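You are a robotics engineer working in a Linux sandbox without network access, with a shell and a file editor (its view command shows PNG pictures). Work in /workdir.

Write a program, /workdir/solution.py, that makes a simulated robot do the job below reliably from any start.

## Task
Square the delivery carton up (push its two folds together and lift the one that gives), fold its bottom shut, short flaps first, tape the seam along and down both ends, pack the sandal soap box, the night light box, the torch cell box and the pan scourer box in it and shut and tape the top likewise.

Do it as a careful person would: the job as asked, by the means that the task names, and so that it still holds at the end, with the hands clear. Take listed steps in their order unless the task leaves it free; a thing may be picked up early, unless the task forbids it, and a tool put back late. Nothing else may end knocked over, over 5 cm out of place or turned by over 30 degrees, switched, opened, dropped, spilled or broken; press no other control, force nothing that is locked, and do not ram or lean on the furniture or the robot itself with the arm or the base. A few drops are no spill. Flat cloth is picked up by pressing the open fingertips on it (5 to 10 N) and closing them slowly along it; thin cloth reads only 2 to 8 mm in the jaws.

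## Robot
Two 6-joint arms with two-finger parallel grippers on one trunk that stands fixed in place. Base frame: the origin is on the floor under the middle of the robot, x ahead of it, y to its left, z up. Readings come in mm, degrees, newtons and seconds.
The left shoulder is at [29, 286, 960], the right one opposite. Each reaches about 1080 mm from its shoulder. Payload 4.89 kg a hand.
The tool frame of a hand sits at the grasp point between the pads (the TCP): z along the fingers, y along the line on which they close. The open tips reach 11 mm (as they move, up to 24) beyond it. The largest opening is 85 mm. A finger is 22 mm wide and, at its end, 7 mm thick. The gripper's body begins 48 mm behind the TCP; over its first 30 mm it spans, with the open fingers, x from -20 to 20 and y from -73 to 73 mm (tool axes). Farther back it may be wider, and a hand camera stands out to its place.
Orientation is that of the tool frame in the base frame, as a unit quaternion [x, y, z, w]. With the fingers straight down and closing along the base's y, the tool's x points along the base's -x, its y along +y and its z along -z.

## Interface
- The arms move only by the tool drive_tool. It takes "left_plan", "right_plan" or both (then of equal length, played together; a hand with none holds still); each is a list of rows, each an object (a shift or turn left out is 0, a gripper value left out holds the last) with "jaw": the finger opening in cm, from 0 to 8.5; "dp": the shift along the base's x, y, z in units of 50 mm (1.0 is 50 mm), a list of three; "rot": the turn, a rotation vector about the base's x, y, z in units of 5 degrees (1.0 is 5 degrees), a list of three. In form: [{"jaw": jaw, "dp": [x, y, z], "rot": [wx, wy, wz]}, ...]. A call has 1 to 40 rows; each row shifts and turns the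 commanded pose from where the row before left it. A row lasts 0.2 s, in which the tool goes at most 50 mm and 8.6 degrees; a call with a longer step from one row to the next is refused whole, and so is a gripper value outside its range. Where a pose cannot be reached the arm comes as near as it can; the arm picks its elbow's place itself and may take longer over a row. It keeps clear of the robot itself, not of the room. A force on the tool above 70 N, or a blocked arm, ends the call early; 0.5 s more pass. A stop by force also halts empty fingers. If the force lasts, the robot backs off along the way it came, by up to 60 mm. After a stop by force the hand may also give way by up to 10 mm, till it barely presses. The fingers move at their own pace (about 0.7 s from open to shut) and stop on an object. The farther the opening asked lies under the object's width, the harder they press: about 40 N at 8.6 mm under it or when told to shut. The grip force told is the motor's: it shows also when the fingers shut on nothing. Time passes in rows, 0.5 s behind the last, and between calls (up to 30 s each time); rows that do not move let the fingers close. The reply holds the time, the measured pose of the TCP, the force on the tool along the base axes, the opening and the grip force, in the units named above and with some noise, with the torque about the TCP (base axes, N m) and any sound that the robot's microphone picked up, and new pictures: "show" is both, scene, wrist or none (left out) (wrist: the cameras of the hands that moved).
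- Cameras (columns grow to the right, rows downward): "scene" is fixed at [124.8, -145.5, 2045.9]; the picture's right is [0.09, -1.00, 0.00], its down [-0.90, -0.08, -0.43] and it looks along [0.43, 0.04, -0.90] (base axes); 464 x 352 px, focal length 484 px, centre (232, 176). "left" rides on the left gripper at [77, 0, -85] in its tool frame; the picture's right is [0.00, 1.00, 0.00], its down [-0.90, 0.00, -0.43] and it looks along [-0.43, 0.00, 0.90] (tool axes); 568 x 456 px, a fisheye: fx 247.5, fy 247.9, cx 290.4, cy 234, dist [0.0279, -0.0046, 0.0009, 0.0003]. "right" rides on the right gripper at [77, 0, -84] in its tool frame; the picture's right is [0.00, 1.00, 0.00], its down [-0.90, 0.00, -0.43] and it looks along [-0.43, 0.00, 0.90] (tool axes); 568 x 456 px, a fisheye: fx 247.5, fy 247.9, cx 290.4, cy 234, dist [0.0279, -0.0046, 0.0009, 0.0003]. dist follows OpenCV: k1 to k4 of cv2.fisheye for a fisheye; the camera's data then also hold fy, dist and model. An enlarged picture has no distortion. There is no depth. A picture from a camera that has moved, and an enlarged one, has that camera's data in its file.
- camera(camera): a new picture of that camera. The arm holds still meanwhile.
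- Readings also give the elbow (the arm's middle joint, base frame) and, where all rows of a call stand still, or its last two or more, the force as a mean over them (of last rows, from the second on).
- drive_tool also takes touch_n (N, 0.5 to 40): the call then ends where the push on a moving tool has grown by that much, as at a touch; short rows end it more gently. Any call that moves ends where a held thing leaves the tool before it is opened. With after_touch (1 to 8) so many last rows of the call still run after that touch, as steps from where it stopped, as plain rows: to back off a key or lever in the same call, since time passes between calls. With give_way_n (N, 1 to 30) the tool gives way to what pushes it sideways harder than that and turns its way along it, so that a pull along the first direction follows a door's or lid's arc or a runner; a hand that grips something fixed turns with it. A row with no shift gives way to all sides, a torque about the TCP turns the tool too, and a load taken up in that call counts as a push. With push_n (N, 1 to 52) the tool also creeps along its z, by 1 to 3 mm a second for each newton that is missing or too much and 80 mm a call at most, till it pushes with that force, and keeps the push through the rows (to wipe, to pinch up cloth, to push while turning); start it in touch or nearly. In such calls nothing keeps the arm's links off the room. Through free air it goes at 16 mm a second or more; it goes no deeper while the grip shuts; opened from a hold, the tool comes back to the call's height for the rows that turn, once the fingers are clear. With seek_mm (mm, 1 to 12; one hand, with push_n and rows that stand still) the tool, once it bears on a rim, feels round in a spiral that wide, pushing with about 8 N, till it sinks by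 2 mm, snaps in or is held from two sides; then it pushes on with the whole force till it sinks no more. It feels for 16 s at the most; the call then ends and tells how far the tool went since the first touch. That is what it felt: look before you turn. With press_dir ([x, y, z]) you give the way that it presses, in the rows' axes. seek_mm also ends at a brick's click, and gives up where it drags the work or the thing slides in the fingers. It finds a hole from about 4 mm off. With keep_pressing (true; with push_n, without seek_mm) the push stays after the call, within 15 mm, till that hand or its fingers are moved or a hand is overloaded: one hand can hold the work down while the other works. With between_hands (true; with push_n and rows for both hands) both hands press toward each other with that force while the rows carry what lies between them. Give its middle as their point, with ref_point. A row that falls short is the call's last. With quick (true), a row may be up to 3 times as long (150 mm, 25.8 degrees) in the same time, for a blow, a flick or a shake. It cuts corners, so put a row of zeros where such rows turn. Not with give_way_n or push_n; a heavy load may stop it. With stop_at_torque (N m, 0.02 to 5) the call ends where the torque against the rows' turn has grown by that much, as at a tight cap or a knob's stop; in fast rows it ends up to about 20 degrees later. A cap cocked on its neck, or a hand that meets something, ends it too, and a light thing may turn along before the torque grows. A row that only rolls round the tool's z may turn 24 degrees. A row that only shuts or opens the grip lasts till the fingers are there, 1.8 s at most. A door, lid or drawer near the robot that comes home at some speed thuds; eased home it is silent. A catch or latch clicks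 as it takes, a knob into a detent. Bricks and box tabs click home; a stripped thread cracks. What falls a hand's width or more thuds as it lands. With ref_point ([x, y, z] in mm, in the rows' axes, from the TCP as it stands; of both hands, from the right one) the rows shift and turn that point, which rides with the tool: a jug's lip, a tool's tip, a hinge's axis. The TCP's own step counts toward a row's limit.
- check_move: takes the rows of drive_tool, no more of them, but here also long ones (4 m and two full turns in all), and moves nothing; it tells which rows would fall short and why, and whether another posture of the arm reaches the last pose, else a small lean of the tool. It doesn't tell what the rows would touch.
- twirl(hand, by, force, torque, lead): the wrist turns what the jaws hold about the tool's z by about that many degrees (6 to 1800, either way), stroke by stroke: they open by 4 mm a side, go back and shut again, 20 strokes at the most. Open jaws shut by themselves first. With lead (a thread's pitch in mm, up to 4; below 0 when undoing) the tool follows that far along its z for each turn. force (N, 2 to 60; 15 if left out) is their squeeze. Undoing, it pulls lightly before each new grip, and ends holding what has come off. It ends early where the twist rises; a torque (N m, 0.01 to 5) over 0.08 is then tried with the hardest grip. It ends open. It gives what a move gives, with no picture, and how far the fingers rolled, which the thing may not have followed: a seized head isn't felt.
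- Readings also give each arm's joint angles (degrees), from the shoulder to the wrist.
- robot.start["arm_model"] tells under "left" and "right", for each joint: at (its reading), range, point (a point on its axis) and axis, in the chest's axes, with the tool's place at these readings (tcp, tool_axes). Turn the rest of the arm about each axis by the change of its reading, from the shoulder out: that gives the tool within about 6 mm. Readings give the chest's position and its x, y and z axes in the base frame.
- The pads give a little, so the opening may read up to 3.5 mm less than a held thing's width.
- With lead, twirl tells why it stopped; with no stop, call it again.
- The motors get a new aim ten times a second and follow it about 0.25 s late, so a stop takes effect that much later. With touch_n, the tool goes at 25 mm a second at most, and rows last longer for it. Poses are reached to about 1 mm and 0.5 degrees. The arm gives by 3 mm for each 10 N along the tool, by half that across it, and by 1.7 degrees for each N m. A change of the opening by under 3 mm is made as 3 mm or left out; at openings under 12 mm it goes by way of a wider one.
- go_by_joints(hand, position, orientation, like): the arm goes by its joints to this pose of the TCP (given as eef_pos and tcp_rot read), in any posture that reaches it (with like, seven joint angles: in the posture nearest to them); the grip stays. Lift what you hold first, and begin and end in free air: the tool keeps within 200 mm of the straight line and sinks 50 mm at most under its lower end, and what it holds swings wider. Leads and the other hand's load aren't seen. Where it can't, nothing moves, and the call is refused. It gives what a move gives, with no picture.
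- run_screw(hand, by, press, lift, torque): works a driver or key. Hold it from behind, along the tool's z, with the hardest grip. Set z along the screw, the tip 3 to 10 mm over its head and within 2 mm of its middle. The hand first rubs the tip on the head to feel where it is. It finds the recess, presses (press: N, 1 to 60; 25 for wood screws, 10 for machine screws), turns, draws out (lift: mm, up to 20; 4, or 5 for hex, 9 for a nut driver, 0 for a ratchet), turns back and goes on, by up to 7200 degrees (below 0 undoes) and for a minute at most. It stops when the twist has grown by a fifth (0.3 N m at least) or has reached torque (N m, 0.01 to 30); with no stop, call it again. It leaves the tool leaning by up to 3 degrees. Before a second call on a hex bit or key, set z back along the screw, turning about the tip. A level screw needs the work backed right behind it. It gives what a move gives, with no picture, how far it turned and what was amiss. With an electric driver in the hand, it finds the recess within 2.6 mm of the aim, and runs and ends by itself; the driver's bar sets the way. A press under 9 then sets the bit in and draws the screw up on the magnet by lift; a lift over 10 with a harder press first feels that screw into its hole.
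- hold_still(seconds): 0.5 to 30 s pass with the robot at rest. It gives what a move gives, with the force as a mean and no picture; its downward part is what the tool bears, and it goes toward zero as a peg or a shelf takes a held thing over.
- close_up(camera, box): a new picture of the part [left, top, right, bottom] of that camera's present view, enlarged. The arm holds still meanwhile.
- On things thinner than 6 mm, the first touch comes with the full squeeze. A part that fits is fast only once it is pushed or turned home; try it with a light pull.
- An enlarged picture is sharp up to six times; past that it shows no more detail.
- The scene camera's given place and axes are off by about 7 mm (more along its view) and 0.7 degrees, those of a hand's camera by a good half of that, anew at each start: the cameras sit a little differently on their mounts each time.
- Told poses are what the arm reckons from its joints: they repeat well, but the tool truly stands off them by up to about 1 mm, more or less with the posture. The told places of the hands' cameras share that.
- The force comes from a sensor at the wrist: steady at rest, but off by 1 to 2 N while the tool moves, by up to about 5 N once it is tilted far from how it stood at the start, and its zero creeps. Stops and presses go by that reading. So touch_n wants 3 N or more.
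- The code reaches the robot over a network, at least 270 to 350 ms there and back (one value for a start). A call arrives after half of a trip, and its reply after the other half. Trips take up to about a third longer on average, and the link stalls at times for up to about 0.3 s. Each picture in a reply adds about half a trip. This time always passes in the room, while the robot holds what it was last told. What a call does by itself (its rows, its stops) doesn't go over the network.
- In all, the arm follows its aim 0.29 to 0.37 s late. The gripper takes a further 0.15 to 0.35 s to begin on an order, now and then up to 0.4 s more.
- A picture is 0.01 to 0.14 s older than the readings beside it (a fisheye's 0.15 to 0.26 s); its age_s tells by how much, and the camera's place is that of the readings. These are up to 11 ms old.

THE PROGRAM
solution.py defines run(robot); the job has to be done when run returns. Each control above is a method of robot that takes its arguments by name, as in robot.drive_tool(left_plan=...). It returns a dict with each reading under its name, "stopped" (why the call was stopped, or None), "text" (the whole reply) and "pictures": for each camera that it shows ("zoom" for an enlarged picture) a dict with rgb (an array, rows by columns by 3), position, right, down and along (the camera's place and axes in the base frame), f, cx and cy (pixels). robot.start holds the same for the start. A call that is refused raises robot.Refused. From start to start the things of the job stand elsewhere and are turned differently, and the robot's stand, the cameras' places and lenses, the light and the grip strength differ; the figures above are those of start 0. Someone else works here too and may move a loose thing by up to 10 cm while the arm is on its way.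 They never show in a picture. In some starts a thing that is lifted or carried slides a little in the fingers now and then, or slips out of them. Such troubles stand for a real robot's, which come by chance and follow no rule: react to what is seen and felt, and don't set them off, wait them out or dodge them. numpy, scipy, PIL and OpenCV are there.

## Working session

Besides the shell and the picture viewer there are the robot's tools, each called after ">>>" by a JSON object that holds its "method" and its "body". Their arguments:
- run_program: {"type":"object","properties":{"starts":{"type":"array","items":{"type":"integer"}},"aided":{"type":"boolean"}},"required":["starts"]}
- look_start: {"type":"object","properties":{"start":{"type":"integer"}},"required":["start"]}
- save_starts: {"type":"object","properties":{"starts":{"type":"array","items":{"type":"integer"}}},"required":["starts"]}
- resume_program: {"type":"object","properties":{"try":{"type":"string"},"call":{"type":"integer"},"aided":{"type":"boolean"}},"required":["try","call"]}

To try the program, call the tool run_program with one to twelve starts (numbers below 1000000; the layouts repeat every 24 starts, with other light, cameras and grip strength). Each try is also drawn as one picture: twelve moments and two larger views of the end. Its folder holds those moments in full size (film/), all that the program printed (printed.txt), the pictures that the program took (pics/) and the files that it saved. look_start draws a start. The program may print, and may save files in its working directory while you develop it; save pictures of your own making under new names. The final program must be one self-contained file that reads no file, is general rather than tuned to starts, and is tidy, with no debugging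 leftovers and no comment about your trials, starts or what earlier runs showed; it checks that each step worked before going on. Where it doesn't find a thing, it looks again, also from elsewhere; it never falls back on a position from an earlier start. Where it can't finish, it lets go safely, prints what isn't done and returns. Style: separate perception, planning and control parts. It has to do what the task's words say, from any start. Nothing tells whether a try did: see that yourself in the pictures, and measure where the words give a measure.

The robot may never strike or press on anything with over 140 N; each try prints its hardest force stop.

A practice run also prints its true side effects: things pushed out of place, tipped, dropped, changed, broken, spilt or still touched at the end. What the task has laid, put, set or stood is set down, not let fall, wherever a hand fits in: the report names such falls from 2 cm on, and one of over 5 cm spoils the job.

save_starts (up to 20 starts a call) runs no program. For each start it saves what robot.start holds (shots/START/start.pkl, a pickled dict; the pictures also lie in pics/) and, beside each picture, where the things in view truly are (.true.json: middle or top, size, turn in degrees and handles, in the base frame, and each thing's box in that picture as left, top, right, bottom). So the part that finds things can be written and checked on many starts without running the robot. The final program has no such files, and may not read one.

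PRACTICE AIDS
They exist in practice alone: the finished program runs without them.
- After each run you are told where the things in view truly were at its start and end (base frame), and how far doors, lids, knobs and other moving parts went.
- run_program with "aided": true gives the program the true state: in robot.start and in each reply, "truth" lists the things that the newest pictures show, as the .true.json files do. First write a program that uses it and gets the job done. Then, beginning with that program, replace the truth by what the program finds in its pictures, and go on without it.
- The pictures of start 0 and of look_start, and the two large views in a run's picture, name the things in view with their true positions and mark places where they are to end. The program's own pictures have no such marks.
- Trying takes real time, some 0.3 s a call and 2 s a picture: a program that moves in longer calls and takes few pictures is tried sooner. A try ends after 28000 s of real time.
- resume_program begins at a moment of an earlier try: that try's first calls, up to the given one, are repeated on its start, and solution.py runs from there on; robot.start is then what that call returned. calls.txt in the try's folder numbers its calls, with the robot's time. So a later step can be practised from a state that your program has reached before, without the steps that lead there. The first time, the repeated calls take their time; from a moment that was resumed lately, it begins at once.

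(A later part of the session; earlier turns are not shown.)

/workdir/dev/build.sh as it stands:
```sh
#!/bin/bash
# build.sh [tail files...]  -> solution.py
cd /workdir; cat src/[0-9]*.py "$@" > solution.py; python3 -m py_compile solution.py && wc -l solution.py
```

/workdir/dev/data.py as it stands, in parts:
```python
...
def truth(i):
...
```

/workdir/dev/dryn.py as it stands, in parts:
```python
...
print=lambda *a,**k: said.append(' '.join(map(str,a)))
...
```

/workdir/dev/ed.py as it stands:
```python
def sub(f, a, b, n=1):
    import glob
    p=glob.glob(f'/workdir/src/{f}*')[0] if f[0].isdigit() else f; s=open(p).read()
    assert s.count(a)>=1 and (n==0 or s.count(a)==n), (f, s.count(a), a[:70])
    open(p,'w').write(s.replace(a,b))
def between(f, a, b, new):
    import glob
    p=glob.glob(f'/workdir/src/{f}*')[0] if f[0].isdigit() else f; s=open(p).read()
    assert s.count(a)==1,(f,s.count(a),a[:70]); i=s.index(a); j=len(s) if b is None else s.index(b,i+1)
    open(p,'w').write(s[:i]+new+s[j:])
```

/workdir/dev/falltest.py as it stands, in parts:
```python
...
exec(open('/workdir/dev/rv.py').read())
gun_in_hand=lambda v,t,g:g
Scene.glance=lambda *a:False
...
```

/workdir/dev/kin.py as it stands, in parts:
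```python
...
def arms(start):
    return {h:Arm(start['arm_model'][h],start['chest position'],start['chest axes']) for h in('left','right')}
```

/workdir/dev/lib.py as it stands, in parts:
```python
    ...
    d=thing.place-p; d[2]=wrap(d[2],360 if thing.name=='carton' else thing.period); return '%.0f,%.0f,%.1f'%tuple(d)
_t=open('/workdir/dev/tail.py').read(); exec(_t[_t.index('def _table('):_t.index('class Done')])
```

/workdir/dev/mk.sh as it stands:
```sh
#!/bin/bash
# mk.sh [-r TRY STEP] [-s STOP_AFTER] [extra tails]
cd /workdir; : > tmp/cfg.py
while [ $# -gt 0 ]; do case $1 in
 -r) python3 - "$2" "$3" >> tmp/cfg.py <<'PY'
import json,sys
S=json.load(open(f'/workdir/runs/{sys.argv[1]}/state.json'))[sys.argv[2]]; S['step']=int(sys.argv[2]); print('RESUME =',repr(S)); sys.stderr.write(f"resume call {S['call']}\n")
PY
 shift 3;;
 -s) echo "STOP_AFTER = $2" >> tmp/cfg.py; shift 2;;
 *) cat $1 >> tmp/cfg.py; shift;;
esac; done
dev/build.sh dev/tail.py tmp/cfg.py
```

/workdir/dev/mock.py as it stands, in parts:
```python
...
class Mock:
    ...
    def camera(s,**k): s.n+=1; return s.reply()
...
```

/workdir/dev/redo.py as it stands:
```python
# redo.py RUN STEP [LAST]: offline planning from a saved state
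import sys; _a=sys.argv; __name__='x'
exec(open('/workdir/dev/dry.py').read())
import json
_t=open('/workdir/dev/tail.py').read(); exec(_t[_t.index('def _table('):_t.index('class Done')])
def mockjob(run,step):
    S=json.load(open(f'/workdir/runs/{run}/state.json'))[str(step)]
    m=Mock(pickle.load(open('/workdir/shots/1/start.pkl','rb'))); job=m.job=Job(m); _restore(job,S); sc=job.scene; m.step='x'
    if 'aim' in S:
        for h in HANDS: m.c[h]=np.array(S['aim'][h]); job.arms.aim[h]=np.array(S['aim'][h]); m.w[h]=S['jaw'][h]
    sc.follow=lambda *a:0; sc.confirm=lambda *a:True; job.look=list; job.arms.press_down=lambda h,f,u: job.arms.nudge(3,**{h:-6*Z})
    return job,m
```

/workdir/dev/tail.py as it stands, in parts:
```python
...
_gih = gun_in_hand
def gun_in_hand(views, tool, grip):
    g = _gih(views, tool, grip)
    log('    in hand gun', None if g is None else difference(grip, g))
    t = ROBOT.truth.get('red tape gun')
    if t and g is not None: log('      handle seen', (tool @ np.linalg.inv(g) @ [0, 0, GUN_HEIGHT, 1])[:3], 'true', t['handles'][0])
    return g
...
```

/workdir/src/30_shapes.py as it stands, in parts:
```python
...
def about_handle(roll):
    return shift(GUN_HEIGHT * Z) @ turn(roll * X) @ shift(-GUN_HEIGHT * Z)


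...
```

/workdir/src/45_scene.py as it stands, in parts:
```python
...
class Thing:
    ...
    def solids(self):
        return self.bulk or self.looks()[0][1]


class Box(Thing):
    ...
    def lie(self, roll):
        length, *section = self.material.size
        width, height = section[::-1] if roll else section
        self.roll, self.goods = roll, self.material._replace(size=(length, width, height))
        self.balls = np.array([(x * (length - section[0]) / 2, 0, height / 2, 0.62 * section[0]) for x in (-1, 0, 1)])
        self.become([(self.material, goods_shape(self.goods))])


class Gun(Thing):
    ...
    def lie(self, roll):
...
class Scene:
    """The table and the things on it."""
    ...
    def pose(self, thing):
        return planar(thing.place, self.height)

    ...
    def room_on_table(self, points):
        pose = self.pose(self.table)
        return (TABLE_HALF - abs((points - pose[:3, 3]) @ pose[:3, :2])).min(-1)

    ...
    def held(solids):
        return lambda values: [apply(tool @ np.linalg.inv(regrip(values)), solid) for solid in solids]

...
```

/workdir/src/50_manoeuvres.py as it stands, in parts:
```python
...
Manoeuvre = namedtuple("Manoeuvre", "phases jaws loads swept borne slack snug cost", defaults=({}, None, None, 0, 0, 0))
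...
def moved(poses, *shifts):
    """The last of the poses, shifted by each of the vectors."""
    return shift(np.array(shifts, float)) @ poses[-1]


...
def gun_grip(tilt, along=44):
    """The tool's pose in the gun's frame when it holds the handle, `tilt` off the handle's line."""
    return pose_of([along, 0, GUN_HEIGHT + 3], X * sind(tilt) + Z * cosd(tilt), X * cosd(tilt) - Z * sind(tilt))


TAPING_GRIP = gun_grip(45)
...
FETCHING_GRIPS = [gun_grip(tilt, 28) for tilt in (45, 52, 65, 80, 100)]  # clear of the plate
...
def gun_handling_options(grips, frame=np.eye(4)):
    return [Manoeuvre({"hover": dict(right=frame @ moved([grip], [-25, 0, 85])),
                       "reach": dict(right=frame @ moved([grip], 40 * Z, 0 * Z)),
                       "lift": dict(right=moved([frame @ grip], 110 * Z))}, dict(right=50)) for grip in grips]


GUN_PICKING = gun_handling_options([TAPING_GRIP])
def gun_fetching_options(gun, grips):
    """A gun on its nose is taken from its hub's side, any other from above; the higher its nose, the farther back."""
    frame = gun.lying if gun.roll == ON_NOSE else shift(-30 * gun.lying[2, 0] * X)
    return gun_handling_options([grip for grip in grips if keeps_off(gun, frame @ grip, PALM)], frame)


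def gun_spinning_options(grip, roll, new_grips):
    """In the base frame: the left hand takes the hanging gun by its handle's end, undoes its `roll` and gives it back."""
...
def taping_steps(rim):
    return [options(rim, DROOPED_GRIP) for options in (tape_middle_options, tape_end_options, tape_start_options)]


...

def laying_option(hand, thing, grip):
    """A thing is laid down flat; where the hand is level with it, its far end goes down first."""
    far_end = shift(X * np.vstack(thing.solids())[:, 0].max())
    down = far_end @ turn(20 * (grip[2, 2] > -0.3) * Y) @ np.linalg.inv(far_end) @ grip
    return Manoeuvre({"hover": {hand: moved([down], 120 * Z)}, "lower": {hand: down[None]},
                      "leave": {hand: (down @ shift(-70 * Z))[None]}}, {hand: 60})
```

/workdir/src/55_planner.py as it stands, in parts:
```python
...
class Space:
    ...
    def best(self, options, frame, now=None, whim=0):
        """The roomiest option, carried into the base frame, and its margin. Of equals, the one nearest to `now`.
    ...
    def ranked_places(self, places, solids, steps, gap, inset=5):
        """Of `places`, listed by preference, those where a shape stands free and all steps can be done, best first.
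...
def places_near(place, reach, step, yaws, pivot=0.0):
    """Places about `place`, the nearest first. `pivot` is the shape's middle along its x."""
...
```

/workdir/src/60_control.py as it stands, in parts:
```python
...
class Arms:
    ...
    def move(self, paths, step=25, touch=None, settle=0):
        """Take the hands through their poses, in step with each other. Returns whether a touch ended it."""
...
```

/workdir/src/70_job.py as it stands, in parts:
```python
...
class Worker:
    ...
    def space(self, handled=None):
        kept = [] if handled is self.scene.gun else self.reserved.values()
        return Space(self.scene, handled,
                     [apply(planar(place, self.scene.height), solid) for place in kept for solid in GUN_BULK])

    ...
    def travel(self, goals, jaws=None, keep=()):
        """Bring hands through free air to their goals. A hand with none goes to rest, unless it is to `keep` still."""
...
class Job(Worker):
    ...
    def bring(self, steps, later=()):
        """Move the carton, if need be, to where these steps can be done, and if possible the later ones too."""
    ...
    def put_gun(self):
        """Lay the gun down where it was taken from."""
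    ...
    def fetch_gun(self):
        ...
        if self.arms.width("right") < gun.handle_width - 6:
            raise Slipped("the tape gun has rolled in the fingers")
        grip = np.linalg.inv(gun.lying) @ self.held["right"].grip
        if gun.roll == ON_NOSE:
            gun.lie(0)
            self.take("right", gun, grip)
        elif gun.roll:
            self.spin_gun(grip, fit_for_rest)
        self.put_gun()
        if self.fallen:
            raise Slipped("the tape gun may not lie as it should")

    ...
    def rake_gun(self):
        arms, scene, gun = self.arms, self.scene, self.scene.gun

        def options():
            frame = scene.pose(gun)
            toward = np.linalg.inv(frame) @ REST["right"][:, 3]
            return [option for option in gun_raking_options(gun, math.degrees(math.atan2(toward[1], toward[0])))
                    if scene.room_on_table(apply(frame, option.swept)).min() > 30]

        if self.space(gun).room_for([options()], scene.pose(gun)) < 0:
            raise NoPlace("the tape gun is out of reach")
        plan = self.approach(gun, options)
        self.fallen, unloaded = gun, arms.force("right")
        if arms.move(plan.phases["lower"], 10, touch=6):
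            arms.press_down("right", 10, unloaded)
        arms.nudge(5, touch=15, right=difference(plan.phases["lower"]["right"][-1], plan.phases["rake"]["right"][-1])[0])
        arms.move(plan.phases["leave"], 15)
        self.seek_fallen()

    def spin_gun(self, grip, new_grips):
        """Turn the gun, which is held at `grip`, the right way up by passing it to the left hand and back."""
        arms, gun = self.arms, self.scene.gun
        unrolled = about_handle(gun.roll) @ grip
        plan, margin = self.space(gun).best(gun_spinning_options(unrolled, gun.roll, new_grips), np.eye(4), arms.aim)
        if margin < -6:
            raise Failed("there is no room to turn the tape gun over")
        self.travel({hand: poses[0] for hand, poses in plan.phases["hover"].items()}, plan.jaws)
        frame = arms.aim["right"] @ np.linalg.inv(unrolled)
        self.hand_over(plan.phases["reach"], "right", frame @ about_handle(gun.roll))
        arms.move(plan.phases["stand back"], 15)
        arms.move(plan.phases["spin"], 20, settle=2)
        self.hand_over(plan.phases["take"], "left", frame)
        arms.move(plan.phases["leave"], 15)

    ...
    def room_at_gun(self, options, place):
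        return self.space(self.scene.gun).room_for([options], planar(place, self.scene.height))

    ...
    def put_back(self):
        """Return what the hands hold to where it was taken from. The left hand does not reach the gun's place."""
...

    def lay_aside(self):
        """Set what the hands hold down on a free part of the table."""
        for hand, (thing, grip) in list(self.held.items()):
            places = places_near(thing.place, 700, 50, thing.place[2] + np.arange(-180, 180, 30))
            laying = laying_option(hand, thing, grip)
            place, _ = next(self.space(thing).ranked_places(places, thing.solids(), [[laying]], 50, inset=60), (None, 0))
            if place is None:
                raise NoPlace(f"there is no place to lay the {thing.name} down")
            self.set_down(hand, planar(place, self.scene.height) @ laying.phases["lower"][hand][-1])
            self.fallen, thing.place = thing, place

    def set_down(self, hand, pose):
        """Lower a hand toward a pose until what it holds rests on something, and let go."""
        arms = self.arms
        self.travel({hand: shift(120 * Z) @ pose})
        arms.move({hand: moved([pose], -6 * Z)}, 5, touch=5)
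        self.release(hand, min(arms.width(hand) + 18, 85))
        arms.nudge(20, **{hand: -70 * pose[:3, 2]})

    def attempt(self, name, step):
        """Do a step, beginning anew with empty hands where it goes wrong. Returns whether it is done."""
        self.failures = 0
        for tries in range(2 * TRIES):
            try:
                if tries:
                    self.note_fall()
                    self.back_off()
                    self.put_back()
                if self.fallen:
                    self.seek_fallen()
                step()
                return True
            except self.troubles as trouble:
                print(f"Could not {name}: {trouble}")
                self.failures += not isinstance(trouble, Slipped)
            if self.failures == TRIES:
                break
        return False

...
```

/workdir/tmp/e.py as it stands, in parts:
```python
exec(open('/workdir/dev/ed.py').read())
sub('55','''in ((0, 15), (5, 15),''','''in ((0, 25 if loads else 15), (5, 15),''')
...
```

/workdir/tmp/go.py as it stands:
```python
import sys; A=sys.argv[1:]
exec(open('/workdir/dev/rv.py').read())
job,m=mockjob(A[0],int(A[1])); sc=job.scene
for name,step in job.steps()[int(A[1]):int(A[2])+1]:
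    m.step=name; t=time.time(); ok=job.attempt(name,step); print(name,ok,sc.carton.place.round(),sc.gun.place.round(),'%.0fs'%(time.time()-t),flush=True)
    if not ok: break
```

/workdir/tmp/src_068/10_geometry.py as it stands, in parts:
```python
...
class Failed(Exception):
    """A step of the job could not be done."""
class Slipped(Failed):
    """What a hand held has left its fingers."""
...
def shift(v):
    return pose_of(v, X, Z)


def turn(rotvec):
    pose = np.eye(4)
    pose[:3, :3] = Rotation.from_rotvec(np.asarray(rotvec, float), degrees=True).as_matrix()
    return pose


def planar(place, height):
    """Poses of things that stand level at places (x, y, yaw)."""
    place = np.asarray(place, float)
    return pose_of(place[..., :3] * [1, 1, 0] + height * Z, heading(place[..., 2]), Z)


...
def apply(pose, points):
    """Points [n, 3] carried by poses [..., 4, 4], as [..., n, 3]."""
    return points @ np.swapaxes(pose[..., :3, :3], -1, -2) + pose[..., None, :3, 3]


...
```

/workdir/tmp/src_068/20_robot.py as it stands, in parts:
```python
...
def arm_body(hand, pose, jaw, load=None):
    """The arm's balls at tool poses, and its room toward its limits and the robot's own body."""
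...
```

```bash
cd /workdir; sed -i 's/gun_in_hand=lambda v,t,g:g/gun_in_hand=lambda v,t,g,l:g/' dev/dry.py dev/falltest.py; grep -n "gun_in_hand" dev/dryn.py tmp/go.py dev/rv.py; sed -i 's/^def gun_in_hand(views, tool, grip):/def gun_in_hand(views, tool, grip, looks):/; s/g = _gih(views, tool, grip)/g = _gih(views, tool, grip, looks)/' dev/tail.py
python3 - <<'E'
f='/workdir/dev/tail.py'; s=open(f).read()
s=s.replace("""    t = ROBOT.truth.get('red tape gun')
""","""    if len(views) > 1: pickle.dump(([(v.data, v.camera.mount, v.camera.table_hue) for v in views], tool, grip), open(f'hand{ROBOT.n}.pkl', 'wb'))
    t = ROBOT.truth.get('red tape gun')
""")
open(f,'w').write(s)
E
dev/mk.sh
cat > dev/asidetest.py <<'E'
# asidetest.py SEED N : the second hand-over fails once; the gun is laid aside and fetched
exec(open('/workdir/dev/rv.py').read())
gun_in_hand=lambda v,t,g,l:g
Scene.glance=lambda *a:False
k0,m0=map(int,sys.argv[1:3]); rnd=np.random.default_rng(k0)
runs={int(r.split('start')[-1])%24:os.path.basename(r) for r in sorted(glob.glob('/workdir/runs/06[0179]_*')) if '"14"' in open(r+'/state.json').read()}
for lay in sorted(runs)[k0::m0]:
    run=runs[lay]; step=int(rnd.choice([5,14])); roll=int(rnd.choice([90,180,270]))
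    job,m=mockjob(run,step); sc=job.scene; g=sc.gun; acts=[]; t0=time.time()
    job.bring(taping_steps(job.rim)); job.travel({})
    job.reserved['rest']=g.place.copy(); g.lie(roll)
    ho=job.hand_over; once=[]
    def hand_over(reach,giver,frame):
        if giver=='left' and not once: once.append(1); raise Failed('forced')
        ho(reach,giver,frame)
    job.hand_over=hand_over
    for n in ('slide_gun','spin_gun','carry','rake_gun','set_down'):
        def w(*a,_n=n,_o=getattr(job,n),**k):
            r=_o(*a,**k); acts.append(_n[:5]); return r
        setattr(job,n,w)
    width=job.arms.width
    job.arms.width=lambda h: g.handle_width if job.arms.jaw[h]==0 else width(h)
    def seek(): acts.append(g.place.round().tolist()); acts.append(round(sc.room_on_table(apply(sc.pose(g),np.vstack(g.solids()))).min())); job.fallen=None; job.travel({})
    job.seek_fallen=seek
    ok=job.attempt('fetch',job.fetch_gun)
    print(lay,step,roll,ok,acts,{k:v[0] for k,v in m.worst.items() if v[0]<3},'%.0fs'%(time.time()-t0),flush=True)
E
export OMP_NUM_THREADS=1; (timeout 560 python3 dev/asidetest.py 0 2 > tmp/a0.txt 2>&1 &  timeout 560 python3 dev/asidetest.py 1 2 > tmp/a1.txt 2>&1; wait); cat tmp/a0.txt tmp/a1.txt | grep -v forced
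```

```text
2705 solution.py
Could not fetch: there is no place to lay the tape gun down
Could not fetch: there is no place to lay the tape gun down
Could not fetch: there is no place to lay the tape gun down
0 14 180 False [] {} 2s
2 14 90 True ['set_d', [411.0, -232.0, -50.0], 13] {} 4s
4 5 90 True ['set_d', [812.0, -91.0, -77.0], 251, 'carry'] {} 6s
Could not fetch: there is no place to lay the tape gun down
Could not fetch: there is no place to lay the tape gun down
Could not fetch: there is no place to lay the tape gun down
6 5 90 False [] {} 2s
8 5 270 True ['set_d', [764.0, -199.0, -112.0], 140] {} 4s
10 14 270 True ['set_d', [258.0, -259.0, 265.0], 1] {'links': 1} 4s
12 14 180 True ['set_d', [648.0, -326.0, -70.0], 6] {} 6s
14 14 270 True ['set_d', [445.0, -411.0, -79.0], 8] {} 4s
Could not fetch: there is no room to work on the tape gun
Could not fetch: there is no room to work on the tape gun
Could not fetch: there is no room to work on the tape gun
16 14 180 False ['set_d', [885.0, 38.0, -72.0], 251, 'carry', [885.0, 38.0, -72.0], 251, 'rake_', [885.0, 38.0, -72.0], 251, 'rake_', [885.0, 38.0, -72.0], 251, 'rake_', [885.0, 38.0, -72.0], 251, 'rake_', 'carry', [885.0, 38.0, -72.0], 251, 'rake_', [885.0, 38.0, -72.0], 251, 'rake_', [885.0, 38.0, -72.0], 251, 'rake_', [885.0, 38.0, -72.0], 251, 'rake_', [885.0, 38.0, -72.0], 251, 'rake_', [885.0, 38.0, -72.0], 251, 'rake_', [885.0, 38.0, -72.0], 251, 'rake_', [885.0, 38.0, -72.0], 251, 'rake_', [885.0, 38.0, -72.0], 251, 'rake_'] {} 43s
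18 14 270 True ['set_d', [873.0, -163.0, -96.0], 232] {} 3s
Could not fetch: there is no place to lay the tape gun down
Could not fetch: there is no place to lay the tape gun down
Could not fetch: there is no place to lay the tape gun down
20 5 270 False [] {} 5s
Could not fetch: there is no place to lay the tape gun down
Could not fetch: there is no place to lay the tape gun down
Could not fetch: there is no place to lay the tape gun down
22 14 90 False [] {} 5s
Could not fetch: there is no place to lay the tape gun down
Could not fetch: there is no place to lay the tape gun down
Could not fetch: there is no place to lay the tape gun down
1 5 180 False [] {} 3s
3 14 270 True ['set_d', [256.0, -240.0, -84.0], 22, 'carry'] {'room': -1} 10s
5 5 90 True ['set_d', [620.0, -29.0, -43.0], 78, 'slide'] {} 4s
7 14 270 True ['set_d', [607.0, -366.0, -125.0], 189] {} 5s
9 5 90 True ['set_d', [876.0, -64.0, -82.0], 190, 'carry', 'slide'] {} 8s
Could not fetch: there is no place to lay the tape gun down
Could not fetch: there is no place to lay the tape gun down
Could not fetch: there is no place to lay the tape gun down
11 14 180 False [] {} 3s
Could not fetch: there is no place to lay the tape gun down
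Could not fetch: there is no place to lay the tape gun down
Could not fetch: there is no place to lay the tape gun down
13 5 270 False [] {} 4s
15 5 180 True ['set_d', [568.0, -288.0, -124.0], 185] {} 8s
17 14 180 True ['set_d', [342.0, -303.0, 285.0], 98] {} 3s
Could not fetch: there is no room to turn the tape gun over
Could not fetch: there is no room to turn the tape gun over
Could not fetch: there is no room to turn the tape gun over
Could not fetch: there is no room to turn the tape gun over
19 5 90 False [[1029.0, -457.0, 46.0], 106, [1029.0, -457.0, 46.0], 106, [1029.0, -457.0, 46.0], 106] {} 6s
Could not fetch: the tape gun is out of reach
Could not fetch: the tape gun is out of reach
Could not fetch: the tape gun is out of reach
21 14 270 False ['set_d', [1002.0, 54.0, -41.0], 76] {} 7s
23 14 180 True ['set_d', [469.0, -293.0, -85.0], 75] {} 4s
```

```bash
cd /workdir; cat dev/rv.py | head -60; cat > tmp/sp.py <<'E'
exec(open('/workdir/dev/rv.py').read())
job,m=mockjob('069_start139',5); sc=job.scene; g=sc.gun
job.bring(taping_steps(job.rim)); job.travel({})
print(sc.carton.place)
for roll in (90,180,270):
  g.lie(roll)
  for o in gun_fetching_options(g,FETCHING_GRIPS):
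    grip=np.linalg.inv(g.lying)@o.phases['reach']['right'][-1]; un=about_handle(roll)@grip
    print(roll,'tilt %.0f'%np.degrees(np.arctan2(-un[2,2],un[0,2])),un[:3,3],[round(job.space(g).best(gun_spinning_options(un,roll,[ng]),np.eye(4))[1]) for ng in FETCHING_GRIPS+[TAPING_GRIP]])
g.lie(90)
print([round(job.room_at_gun(gun_handling_options([grip]), g.place)) for grip in FETCHING_GRIPS])
E
python3 tmp/sp.py
```

```text
# run views: V=rviews(run); V[call] -> View (call numbers as in log.txt)
import sys; __name__='x'
exec(open('/workdir/dev/redo.py').read())
exec(open('/workdir/dev/plan.py').read().split('\n',2)[2])
import os
def rviews(run):
    S=json.load(open(f'/workdir/runs/{run}/state.json')); S=S[max(S,key=int)]
    cams={k:Camera() for k in S['cams']}
    for k,(m,h) in S['cams'].items(): cams[k].mount,cams[k].table_hue=np.array(m),np.array(h)
    calls=[int(l.split()[0]) for l in open(f'/workdir/runs/{run}/log.txt') if re.match(r'  \d+ cam ',l)]
    files=[f for f in sorted(glob.glob(f'/workdir/runs/{run}/pics/*.png')) if not os.path.basename(f).startswith('000')]
    files=files[len(files)-len(calls):]
    class L(dict):
        def __missing__(s,c): f=files[calls.index(c)]; s[c]=View(pic(f),cams[f[:-4].split('_')[-1]]); return s[c]
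    v=L(); v.calls=calls; return v
def logcalls(run,pat):
    "camera calls that precede log lines matching pat"
    out=[];cur=[];prev=False
    for l in open(f'/workdir/runs/{run}/log.txt'):
        if re.match(r'  \d+ cam ',l): cur=(cur if prev else [])+[int(l.split()[0])]; prev=True
        else:
            prev=False
            if re.search(pat,l): out.append((cur,l))
    return out
def nums(s): return np.array([float(x) for x in re.findall(r'-?\d+\.?\d*',s)])
def gray(a): return cv2.resize(cv2.cvtColor((a*255).astype(np.uint8),cv2.COLOR_GRAY2BGR),None,fx=2,fy=2)
def toolof(v): return v.told@np.linalg.inv(pose_of([77,0,-84.5],Y,[-0.43,0,0.9]))
[ 720.  -221.8  -30. ]
90 tilt 54 [25.2  0.  38.4] [-27, -15, 8, 22, 22, -18]
90 tilt 61 [25.2  0.  38.4] [-27, -15, 8, 26, 26, -18]
90 tilt 74 [25.2  0.  38.4] [-27, -15, 8, 27, 29, -18]
90 tilt 88 [25.2  0.  38.4] [-27, -15, 8, 29, 29, -18]
180 tilt 48 [26.9 -0.  37.1] [-15, 7, 19, 19, 19, -4]
180 tilt 55 [26.9 -0.  37.1] [-15, 7, 23, 23, 23, -4]
180 tilt 68 [26.9 -0.  37.1] [-15, 7, 26, 27, 29, -4]
180 tilt 83 [26.9 -0.  37.1] [-15, 7, 26, 30, 30, -4]
180 tilt 103 [26.9 -0.  37.1] [-15, 7, 26, 28, 28, -4]
270 tilt 65 [16.2  0.  22. ] [-27, -15, 8, 11, 11, -18]
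270 tilt 72 [16.2  0.  22. ] [-27, -15, 8, 15, 14, -18]
270 tilt 85 [16.2  0.  22. ] [-27, -15, 8, 18, 18, -18]
270 tilt 100 [16.2  0.  22. ] [-27, -15, 8, 20, 20, -18]
[31, 18, -48, -53, -114]
```

```bash
cd /workdir; cat > tmp/sp.py <<'E'
exec(open('/workdir/dev/rv.py').read())
runs={int(r.split('start')[-1])%24:os.path.basename(r) for r in sorted(glob.glob('/workdir/runs/06[0179]_*')) if '"14"' in open(r+'/state.json').read()}
for lay in sorted(runs):
    o=[]
    for st in (5,14):
        job,m=mockjob(runs[lay],st); sc=job.scene; g=sc.gun
        o.append([round(job.room_at_gun(gun_handling_options([grip]), g.place)) for grip in FETCHING_GRIPS+[gun_grip(58,28),TAPING_GRIP]])
    print(lay,g.place.round(),*o)
g.lie(90)
for t in (45,52,58):
  un=gun_grip(54,25); plan,mg=job.space(g).best(gun_spinning_options(un,90,[gun_grip(t,28)]),np.eye(4))
  L=arm_body('left',plan.phases['spin']['left'][-1],50); R=arm_body('right',plan.phases['take']['right'][-1],50)
  d=np.linalg.norm(L.centres[:,None]-R.centres,axis=-1)-L.radii[:,None]-R.radii
  for k in np.argsort(d.ravel())[:3]:
    i,j=np.unravel_index(k,d.shape); print(t,round(mg),round(d[i,j]),apply(np.linalg.inv(plan.phases['spin']['left'][-1]),L.centres[i:i+1]),L.radii[i],apply(np.linalg.inv(plan.phases['take']['right'][-1]),R.centres[j:j+1]),R.radii[j])
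E
python3 tmp/sp.py; sed -n '/^def hand_balls/,$p' src/20_robot.py | head -70; grep -n "^PALM\|^HAND" -A3 src/20_robot.py
```

```text
0 [ 918. -625.   56.] [58, 63, 53, 28, -48, 63, 58] [58, 63, 51, 29, -46, 61, 58]
1 [ 412. -659.   26.] [54, 56, 66, 76, 76, 60, 56] [54, 57, 67, 76, 76, 61, 56]
2 [ 561. -382.   10.] [43, 43, 43, 42, 44, 43, 35] [43, 54, 65, 59, 46, 65, 53]
3 [ 406. -590.   36.] [32, 33, 40, 50, 71, 36, 33] [35, 36, 43, 59, 76, 38, 35]
4 [ 812. -590.   43.] [58, 63, 71, 76, 76, 67, 58] [58, 63, 71, 76, 76, 67, 58]
5 [ 571. -530.   17.] [58, 63, 61, 56, 44, 62, 58] [58, 63, 71, 76, 76, 67, 58]
6 [ 551. -612.   17.] [58, 63, 71, 76, 62, 67, 58] [58, 63, 71, 76, 76, 67, 58]
7 [ 407. -616.   25.] [30, 34, 46, 67, 76, 38, 32] [29, 33, 45, 66, 76, 38, 32]
8 [ 664. -550.    8.] [58, 63, 71, 76, 76, 67, 58] [58, 63, 71, 76, 76, 67, 58]
9 [ 972. -513.   38.] [58, 63, 42, -20, -69, 60, 58] [58, 63, 46, 1, -65, 64, 58]
10 [ 358. -659.  385.] [35, 36, 42, 57, 70, 38, 36] [37, 38, 43, 57, 76, 39, 37]
11 [ 822. -568.   31.] [58, 63, 71, 76, 73, 67, 58] [58, 63, 71, 76, 72, 67, 58]
12 [ 798. -626.   20.] [58, 63, 71, 76, 76, 67, 58] [58, 63, 71, 76, 76, 67, 58]
13 [223.   2.  11.] [5, 8, 20, 40, 57, 12, 7] [1, 12, 25, 37, 31, 18, 1]
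14 [ 545. -661.   11.] [58, 63, 71, 76, 76, 67, 58] [58, 63, 71, 76, 76, 67, 58]
15 [ 367. -637.   26.] [29, 30, 38, 54, 76, 33, 29] [28, 29, 37, 53, 76, 32, 28]
16 [ 985. -512.   48.] [58, 54, 26, -48, -68, 42, 57] [58, 51, 23, -48, -69, 39, 54]
17 [ 392. -653.  375.] [25, 30, 37, 44, 65, 36, 29] [27, 32, 47, 70, 76, 38, 31]
18 [ 773. -613.   24.] [58, 63, 71, 76, 76, 67, 58] [58, 63, 71, 76, 76, 67, 58]
19 [1030. -459.   47.] [31, 18, -48, -53, -114, 5, 21] [29, 16, -48, -54, -113, 4, 19]
20 [ 374. -687.   11.] [32, 37, 51, 63, 40, 42, 35] [33, 38, 52, 74, 76, 43, 37]
21 [ 402. -646.   19.] [31, 36, 50, 72, 76, 41, 34] [32, 37, 51, 73, 76, 42, 36]
22 [ 855. -558.   22.] [58, 63, 71, 76, 35, 67, 58] [58, 63, 71, 76, 35, 67, 58]
23 [ 419. -643.    5.] [12, 23, 48, 76, 76, 34, 17] [14, 26, 49, 76, 76, 37, 20]
45 -27 -27 [[  0. -40. -32.]] 16.0 [[ -37.   -0. -100.]] 19.0
45 -27 -7 [[  0.  -49.1 -65. ]] 20.0 [[ -37.   -0. -100.]] 19.0
45 -27 -5 [[  0. -30.  -8.]] 12.0 [[ -0.  -0. -85.]] 28.0
52 -15 -15 [[  0. -40. -32.]] 16.0 [[ -37.    0. -100.]] 19.0
52 -15 1 [[  0.  -49.1 -65. ]] 20.0 [[ -37.    0. -100.]] 19.0
52 -15 3 [[  0.  -28.   10.3]] 11.0 [[ -0.   0. -85.]] 28.0
58 -4 -4 [[  0. -40. -32.]] 16.0 [[ -37.    0. -100.]] 19.0
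58 -4 9 [[  0.  -28.   10.3]] 11.0 [[ -0.   0. -85.]] 28.0
58 -4 9 [[  0. -30.  -8.]] 12.0 [[ -37.    0. -100.]] 19.0
def hand_balls(jaw):
    """The hand with its fingers, as rows of x, y, z, radius in the tool frame."""
    balls = list(PALM)
    for depth, out, radius in ((-65, 42 + jaw / 7, 20), (-32, jaw / 2 + 15, 16), (-8, jaw / 2 + 5, 12),
                               (tip_length(jaw) - 10, jaw / 2 + 3, 11)):
        balls += [(0, out, depth, radius), (0, -out, depth, radius)]
    return np.array(balls, float)


def outer_radii(body):
    return body.radii + np.pad(LINK_BULGES, (0, len(body.radii) - len(LINK_BULGES)))


def ball_gaps(a, b, part_a=slice(None), part_b=slice(None)):
    """The gaps between the balls of two bodies (or of parts of them)."""
    pa, pb = a.centres[..., part_a, :], b.centres[..., part_b, :]
    squared = dot(pa, pa)[..., None] + dot(pb, pb)[..., None, :] - 2 * pa @ np.swapaxes(pb, -1, -2)
    return np.sqrt(np.maximum(squared, 0)) - a.radii[part_a, None] - b.radii[part_b]


def arms_gap(a, b, slack=0):
    """The room between two arms. The robot itself stops short of the other arm's links; `slack` is for the hands."""
    gaps = ball_gaps(a, b) - 17
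    gaps[..., ARM.stop:, ARM.stop:] += 17 + slack
    return gaps.min((-1, -2))


def links_gap(hand, pose, block, half_size):
    """The room between an arm's links, at tool poses, and a block at poses of its own."""
    links = LINK_MIX @ forward_kinematics(hand, inverse_kinematics(hand, pose)[0])[1]
    outside = np.maximum(abs(apply(np.linalg.inv(block), links)) - half_size, 0)
    return (np.linalg.norm(outside, axis=-1) - LINK_RADII - LINK_BULGES[:len(LINK_RADII)]).min(-1)


def arm_body(hand, pose, jaw, load=None):
    """The arm's balls at tool poses, and its room toward its limits and the robot's own body."""
    joints, room = inverse_kinematics(hand, pose)
    local = hand_balls(jaw) if load is None else np.vstack([hand_balls(jaw), load])
    links = LINK_MIX @ forward_kinematics(hand, joints)[1]
    body = Body(np.concatenate([links, apply(pose, local[:, :3])], -2), np.r_[LINK_RADII, local[:, 3]], joints, None)
    x, y, z = np.moveaxis(body.centres[..., 11:, :], -1, 0)
    plate = np.hypot(np.hypot(np.maximum(x - 185, 0), np.maximum(abs(y) - 540, 0)), np.maximum(z - 797, 0))
    column = np.hypot(np.hypot(x - SHOULDER[0], abs(y) + SHOULDER[1]), np.maximum(z - 965, 0)) - 88
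    mast = np.hypot(x + 80, y) - 85
    trunk = (np.minimum.reduce([plate, column, mast]) - body.radii[11:]).min(-1)
    folded = ball_gaps(body, body, slice(1, 5), slice(17, None)).min((-1, -2)) - 22
    return body._replace(room=np.minimum.reduce([room, trunk, folded]))


62:PALM = np.array([(0, 0, -258, 41), (0, 0, -200, 41), (0, 0, -140, 40), (0, 0, -85, 28),  # with the wrist and the camera
63-                 (81, 0, -98, 19), (52, 0, -110, 14), (-37, 0, -100, 19)], float)
64-Body = namedtuple("Body", "centres radii joints room")
65-
```

```bash
cd /workdir; python3 - <<'E'
exec(open('/workdir/dev/ed.py').read())
s=open('/workdir/src/50_manoeuvres.py').read()
i=s.index('def laying_option(')
s=s[:i]+'''def laying_options(hand, thing, grip):
    """A thing is laid down flat; where the hand is level with it, its far end goes down first."""
    far_end, options = shift(X * np.vstack(thing.solids())[:, 0].max()), []
    for pitch in (20, 35, 50, 65) if grip[2, 2] > -0.3 else (0,):
        down = (far_end @ turn(pitch * Y) @ np.linalg.inv(far_end) @ grip)[None]
        phases = {"hover": moved(down, 120 * Z), "lower": down, "leave": down @ shift(-70 * Z)}
        options.append(Manoeuvre({name: {hand: poses} for name, poses in phases.items()}, {hand: 60}, cost=pitch / 2))
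    return options


'''
open('/workdir/src/50_manoeuvres.py','w').write(s)
s=open('/workdir/src/70_job.py').read()
i=s.index('    def lay_aside('); j=s.index('    def set_down(')
s=s[:i]+'''    def lay_aside(self):
        """Set what the hands hold down on a free part of the table, the gun where it can be picked up again."""
        for hand, (thing, grip) in list(self.held.items()):
            space, picking = self.space(thing), [GUN_PICKING] * (thing is self.scene.gun)
            places, found = places_near(thing.place, 700, 50, thing.place[2] + np.arange(-180, 180, 30)), []
            for laying in laying_options(hand, thing, grip):
                ranked = space.ranked_places(places, thing.solids(), [[laying], *picking], 50, inset=90)
                found += [(margin - laying.cost, place, laying) for place, margin in itertools.islice(ranked, 1)]
            if not found:
                raise Failed(f"there is no place to lay the {thing.name} down")
            _, place, laying = max(found, key=lambda entry: entry[0])
            self.set_down(hand, planar(place, self.scene.height) @ laying.phases["lower"][hand][-1])
            self.fallen, thing.place = thing, place

'''+s[j:]
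open('/workdir/src/70_job.py','w').write(s)
sub('70','''    def spin_gun(self, grip, new_grips):
        """Turn the gun, which is held at `grip`, the right way up by passing it to the left hand and back."""
''','''    def spin_gun(self, grip, wanted):
        """Turn the gun, which is held at `grip`, the right way up by passing it to the left hand and back.

        Where it cannot be taken back at one of the `wanted` grips, it is laid aside afterward.
        """
''')
sub('70','''        plan, margin = self.space(gun).best(gun_spinning_options(unrolled, gun.roll, new_grips), np.eye(4), arms.aim)
        if margin < -6:
            raise''','''        for new_grips in (wanted, FETCHING_GRIPS):
            plan, margin = self.space(gun).best(gun_spinning_options(unrolled, gun.roll, new_grips), np.eye(4), arms.aim)
            if margin > -6:
                break
        else:
            raise''')
sub('70','''        arms.move(plan.phases["leave"], 15)

    def hand_over''','''        arms.move(plan.phases["leave"], 15)
        if new_grips is not wanted:
            self.lay_aside()

    def hand_over''')
sub('70','''        self.put_gun()
        if self.fallen:
            raise Slipped("the tape gun may not lie as it should")''','''        self.put_back()
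        if self.fallen:
            raise Slipped("the tape gun does not lie as it should yet")''')
E
dev/mk.sh; export OMP_NUM_THREADS=1; (timeout 560 python3 dev/asidetest.py 0 2 > tmp/a0.txt 2>&1 &  timeout 560 python3 dev/asidetest.py 1 2 > tmp/a1.txt 2>&1; wait); cat tmp/a0.txt tmp/a1.txt | grep -v forced | uniq | cut -c1-200
```

```text
2718 solution.py
Could not fetch: there is no place to lay the tape gun down
0 14 180 False [] {} 4s
2 14 90 True ['set_d', [561.0, -332.0, -20.0], 104] {} 3s
Could not fetch: there is no place to lay the tape gun down
4 5 90 False [] {} 4s
Could not fetch: there is no place to lay the tape gun down
6 5 90 False [] {} 4s
8 5 270 True ['set_d', [764.0, -199.0, -112.0], 140] {} 4s
10 14 270 True ['set_d', [408.0, -409.0, 265.0], 154] {} 4s
12 14 180 True ['set_d', [698.0, -326.0, -70.0], 56] {} 7s
14 14 270 True ['set_d', [545.0, -461.0, -49.0], 87] {} 4s
Could not fetch: there is no place to lay the tape gun down
16 14 180 False [] {} 12s
18 14 270 True ['set_d', [673.0, -363.0, -36.0], 68] {} 5s
Could not fetch: there is no place to lay the tape gun down
20 5 270 False [] {} 7s
22 14 90 True ['set_d', [705.0, -358.0, -68.0], 33] {} 6s
1 5 180 True ['set_d', [363.0, -409.0, -95.0], 58] {} 5s
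3 14 270 True ['set_d', [406.0, -440.0, -84.0], 78] {} 8s
Could not fetch: there is no place to lay the tape gun down
5 5 90 False [] {} 4s
7 14 270 True ['set_d', [407.0, -416.0, -95.0], 106] {} 4s
Could not fetch: there is no place to lay the tape gun down
9 5 90 False [] {} 4s
Could not fetch: there is no place to lay the tape gun down
11 14 180 False [] {} 4s
Could not fetch: there is no place to lay the tape gun down
13 5 270 False [] {} 6s
15 5 180 True ['set_d', [568.0, -388.0, -124.0], 195] {} 7s
17 14 180 True ['set_d', [392.0, -453.0, 255.0], 73] {} 4s
19 5 90 True ['set_d', [729.0, 93.0, -44.0], 256] {} 9s
21 14 270 True ['set_d', [452.0, -496.0, -71.0], 107] {} 4s
23 14 180 True ['set_d', [469.0, -343.0, -85.0], 88] {} 4s
```

```bash
cd /workdir; python3 - <<'E'
exec(open('/workdir/dev/ed.py').read())
sub('50','(20, 35, 50, 65) if grip','(20, 40, 60, 75) if grip')
sub('70','''        """Set what the hands hold down on a free part of the table, the gun where it can be picked up again."""
        for hand, (thing, grip) in list(self.held.items()):
            space, picking = self.space(thing), [GUN_PICKING] * (thing is self.scene.gun)
            places, found = places_near(thing.place, 700, 50, thing.place[2] + np.arange(-180, 180, 30)), []
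            for laying in laying_options(hand, thing, grip):
                ranked = space.ranked_places(places, thing.solids(), [[laying], *picking], 50, inset=90)
                found += [(margin - laying.cost, place, laying) for place, margin in itertools.islice(ranked, 1)]
''','''        """Set what the hands hold down on a free part of the table; the gun, if possible, where it can be picked up again."""
        for hand, (thing, grip) in list(self.held.items()):
            space, wishes = self.space(thing), [[], [gun_handling_options(FETCHING_GRIPS)]][:1 + (thing is self.scene.gun)]
            places, found = places_near(thing.place, 900, 60, thing.place[2] + np.arange(-180, 180, 30)), []
            for laying, wish in itertools.product(laying_options(hand, thing, grip), wishes):
                ranked = itertools.islice(space.ranked_places(places, thing.solids(), [[laying], *wish], 50, inset=90), 1)
                found += [(100 * len(wish) + margin - laying.cost, place, laying) for place, margin in ranked]
''')
E
dev/mk.sh; export OMP_NUM_THREADS=1; (timeout 560 python3 dev/asidetest.py 0 2 > tmp/a0.txt 2>&1 &  timeout 560 python3 dev/asidetest.py 1 2 > tmp/a1.txt 2>&1; wait); cat tmp/a0.txt tmp/a1.txt | grep -v forced | uniq | cut -c1-160
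```

```text
2718 solution.py
Could not fetch: there is no place to lay the tape gun down
0 14 180 False [] {} 5s
2 14 90 True ['set_d', [561.0, -322.0, -20.0], 113] {} 4s
4 5 90 True ['set_d', [872.0, -171.0, -77.0], 280] {} 5s
6 5 90 True ['set_d', [431.0, -432.0, -74.0], 37] {} 4s
8 5 270 True ['set_d', [784.0, -249.0, -82.0], 245] {} 5s
10 14 270 True ['set_d', [358.0, -419.0, 265.0], 104] {} 4s
12 14 180 True ['set_d', [678.0, -326.0, -70.0], 36] {} 7s
14 14 270 True ['set_d', [545.0, -421.0, -49.0], 85] {} 4s
16 14 180 True ['set_d', [805.0, 208.0, 18.0], 81] {} 12s
18 14 270 True ['set_d', [653.0, -373.0, -66.0], 70] {} 4s
20 5 270 True ['set_d', [734.0, 154.0, -49.0], 65] {} 6s
Could not fetch: the tape gun is out of reach
22 14 90 False ['set_d', [975.0, 282.0, -68.0], 76] {} 9s
1 5 180 True ['set_d', [353.0, -479.0, -95.0], 60] {} 6s
3 14 270 True ['set_d', [586.0, 190.0, 6.0], 67] {} 10s
5 5 90 True ['set_d', [510.0, -409.0, -103.0], 29] {} 5s
7 14 270 True ['set_d', [467.0, -436.0, -35.0], 169] {} 4s
9 5 90 True ['set_d', [856.0, -154.0, -82.0], 120, 'slide'] {} 6s
Could not fetch: there is no place to lay the tape gun down
11 14 180 False [] {} 5s
13 5 270 True ['set_d', [647.0, 27.0, 47.0], 37] {} 7s
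15 5 180 True ['set_d', [548.0, -338.0, -124.0], 170] {} 7s
17 14 180 True ['set_d', [392.0, -413.0, 255.0], 72] {} 4s
19 5 90 True ['set_d', [729.0, 203.0, -74.0], 180, 'slide'] {} 10s
21 14 270 True ['set_d', [462.0, -466.0, -71.0], 101] {} 4s
23 14 180 True ['set_d', [479.0, -403.0, -85.0], 113] {} 5s
```

```bash
cd /workdir; python3 - <<'E'
exec(open('/workdir/dev/ed.py').read())
sub('70','''                ranked = itertools.islice(space.ranked_places(places, thing.solids(), [[laying], *wish], 50, inset=90), 1)
                found += [(100 * len(wish) + margin - laying.cost, place, laying) for place, margin in ranked]
''','''                ranked = space.ranked_places(places, thing.solids(), [[laying], *wish], 60 - 12 * self.failures, inset=90)
                found += [(100 * len(wish) + margin - laying.cost, place, laying) for place, margin in itertools.islice(ranked, 1)]
''')
E
cat > dev/drops4.py <<'E'
# on top of drops3: no taping; in some runs the first hand-back is made to fail
_steps1 = _steps
def _steps(job):
    FORCE.extend([1] * (int(abs(job.arms.aim['right'][0, 3]) * 10) % 3 == 0))
    return _steps1(job)[:-1]
FORCE = []
_ho = Job.hand_over
def _hand_over(self, reach, giver, frame):
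    if giver == 'left' and FORCE:
        FORCE.clear(); raise Failed('FORCED hand-back failure')
    return _ho(self, reach, giver, frame)
Job.hand_over = _hand_over
E
grep -l "" runs/0[56]*/log.txt | while read f; do g=$(grep -m1 -o "pick_gun.* w2[0-9]/[0-9]*" $f | grep -o "[0-9]*$"); [ -n "$g" ] && echo "$g $(echo $f | grep -o 'start[0-9]*')"; done | sort -nu -k1,1 -k2,2 | head -12; grep -H -m1 -o "pick_gun.* w2[0-9]/[0-9]*" runs/0[4-6]*/log.txt | sed -E 's/.*start([0-9]+).*\/([0-9]+)$/\2 \1/' | sort -u | sort -n | head -24 | awk '{printf "%s(L%d,%sN) ", $2, $2%24, $1}'; dev/mk.sh dev/drops3.py dev/drops4.py; sed -n '/def fetch_gun/,/def get_at_gun/p;/def spin_gun/,/def slide_gun/p' src/70_job.py
```

```text
21 start91
22 start5010
23 start93
24 start92
25 start72
26 start75
27 start130
28 start32
29 start107
30 start83
31 start89
32 start116
31(L7,20N) 51(L3,20N) 118(L22,21N) 30(L6,21N) 91(L19,21N) 24(L0,22N) 5010(L18,22N) 135(L15,23N) 38(L14,23N) 93(L21,23N) 41(L17,24N) 5004(L12,24N) 65(L17,24N) 92(L20,24N) 129(L9,25N) 134(L14,25N) 139(L19,25N) 72(L0,25N) 92(L20,25N) 108(L12,26N) 121(L1,26N) 75(L3,26N) 130(L10,27N) 131(L11,27N) 2766 solution.py
    def fetch_gun(self):
        """Bring a gun that has fallen back to where it lay, the right way up."""
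        scene, gun = self.scene, self.scene.gun
        rest = self.reserved.setdefault("rest", gun.place)
        if rows_between(np.eye(4), scene.way_to(gun, rest), 30) < 1 and not gun.roll:
            del self.reserved["rest"]
            return
        fit_for_rest = [grip for grip in FETCHING_GRIPS
                        if self.room_at_gun(gun_handling_options([grip]), rest) > 0] or [TAPING_GRIP]

        def options():
            if gun.roll in (0, ON_NOSE):
                return gun_handling_options(fit_for_rest, gun.lying)
            return gun_fetching_options(gun, shift(-5 * min(self.failures, 1) * X) @ FETCHING_GRIPS)

        for tries in range(5):
            if self.room_at_gun(options(), gun.place) >= 3:
                break
            self.get_at_gun(options(), may_move_carton=tries == 0)
        self.arms.move(self.grip_gun(options).phases["lift"], 8, settle=2)
        if self.arms.width("right") < gun.handle_width - 6:
            raise Slipped("the tape gun has rolled in the fingers")
        grip = np.linalg.inv(gun.lying) @ self.held["right"].grip
        if gun.roll == ON_NOSE:
            gun.lie(0)
            self.take("right", gun, grip)
        elif gun.roll:
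            self.spin_gun(grip, fit_for_rest)
        self.put_back()
        if self.fallen:
            raise Slipped("the tape gun does not lie as it should yet")

    def get_at_gun(self, lifting, may_move_carton):
    def spin_gun(self, grip, wanted):
        """Turn the gun, which is held at `grip`, the right way up by passing it to the left hand and back.

        Where it cannot be taken back at one of the `wanted` grips, it is laid aside afterward.
        """
        arms, gun = self.arms, self.scene.gun
        unrolled = about_handle(gun.roll) @ grip
        for new_grips in (wanted, FETCHING_GRIPS):
            plan, margin = self.space(gun).best(gun_spinning_options(unrolled, gun.roll, new_grips), np.eye(4), arms.aim)
            if margin > -6:
                break
        else:
            raise Failed("there is no room to turn the tape gun over")
        self.travel({hand: poses[0] for hand, poses in plan.phases["hover"].items()}, plan.jaws)
        frame = arms.aim["right"] @ np.linalg.inv(unrolled)
        self.hand_over(plan.phases["reach"], "right", frame @ about_handle(gun.roll))
        arms.move(plan.phases["stand back"], 15)
        arms.move(plan.phases["spin"], 20, settle=2)
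        self.hand_over(plan.phases["take"], "left", frame)
        arms.move(plan.phases["leave"], 15)
        if new_grips is not wanted:
            self.lay_aside()

    def hand_over(self, reach, giver, frame):
        """The giver holds the gun so that it is seen to lie in `frame`, and the other hand takes it."""
        arms, gun, (taker,) = self.arms, self.scene.gun, reach
        waiting = {taker: arms.aim[taker][None]}
        for _ in range(3):
            self.check_hold(giver)
            grip = gun_in_hand(self.look(HANDS), arms.measured(giver), np.linalg.inv(frame) @ arms.aim[giver], ROLLED_GUN_LOOKS)
            if grip is not None:
                arms.move({giver: (frame @ grip)[None]}, 8)
            if not arms.move(reach, 5, touch=8, settle=2) and self.close_on_handle(taker):
                self.release(giver, 50)
                gun.lie(0)
                return self.take(taker, gun, np.linalg.inv(frame) @ reach[taker][-1])
            arms.move(waiting, 10, settle=2)
        raise Failed(f"the {taker} hand cannot take the tape gun over")

    def slide_gun(self, place):
```

```bash
cd /workdir; cp -r src tmp/src_070
```

```text
(no output)
```

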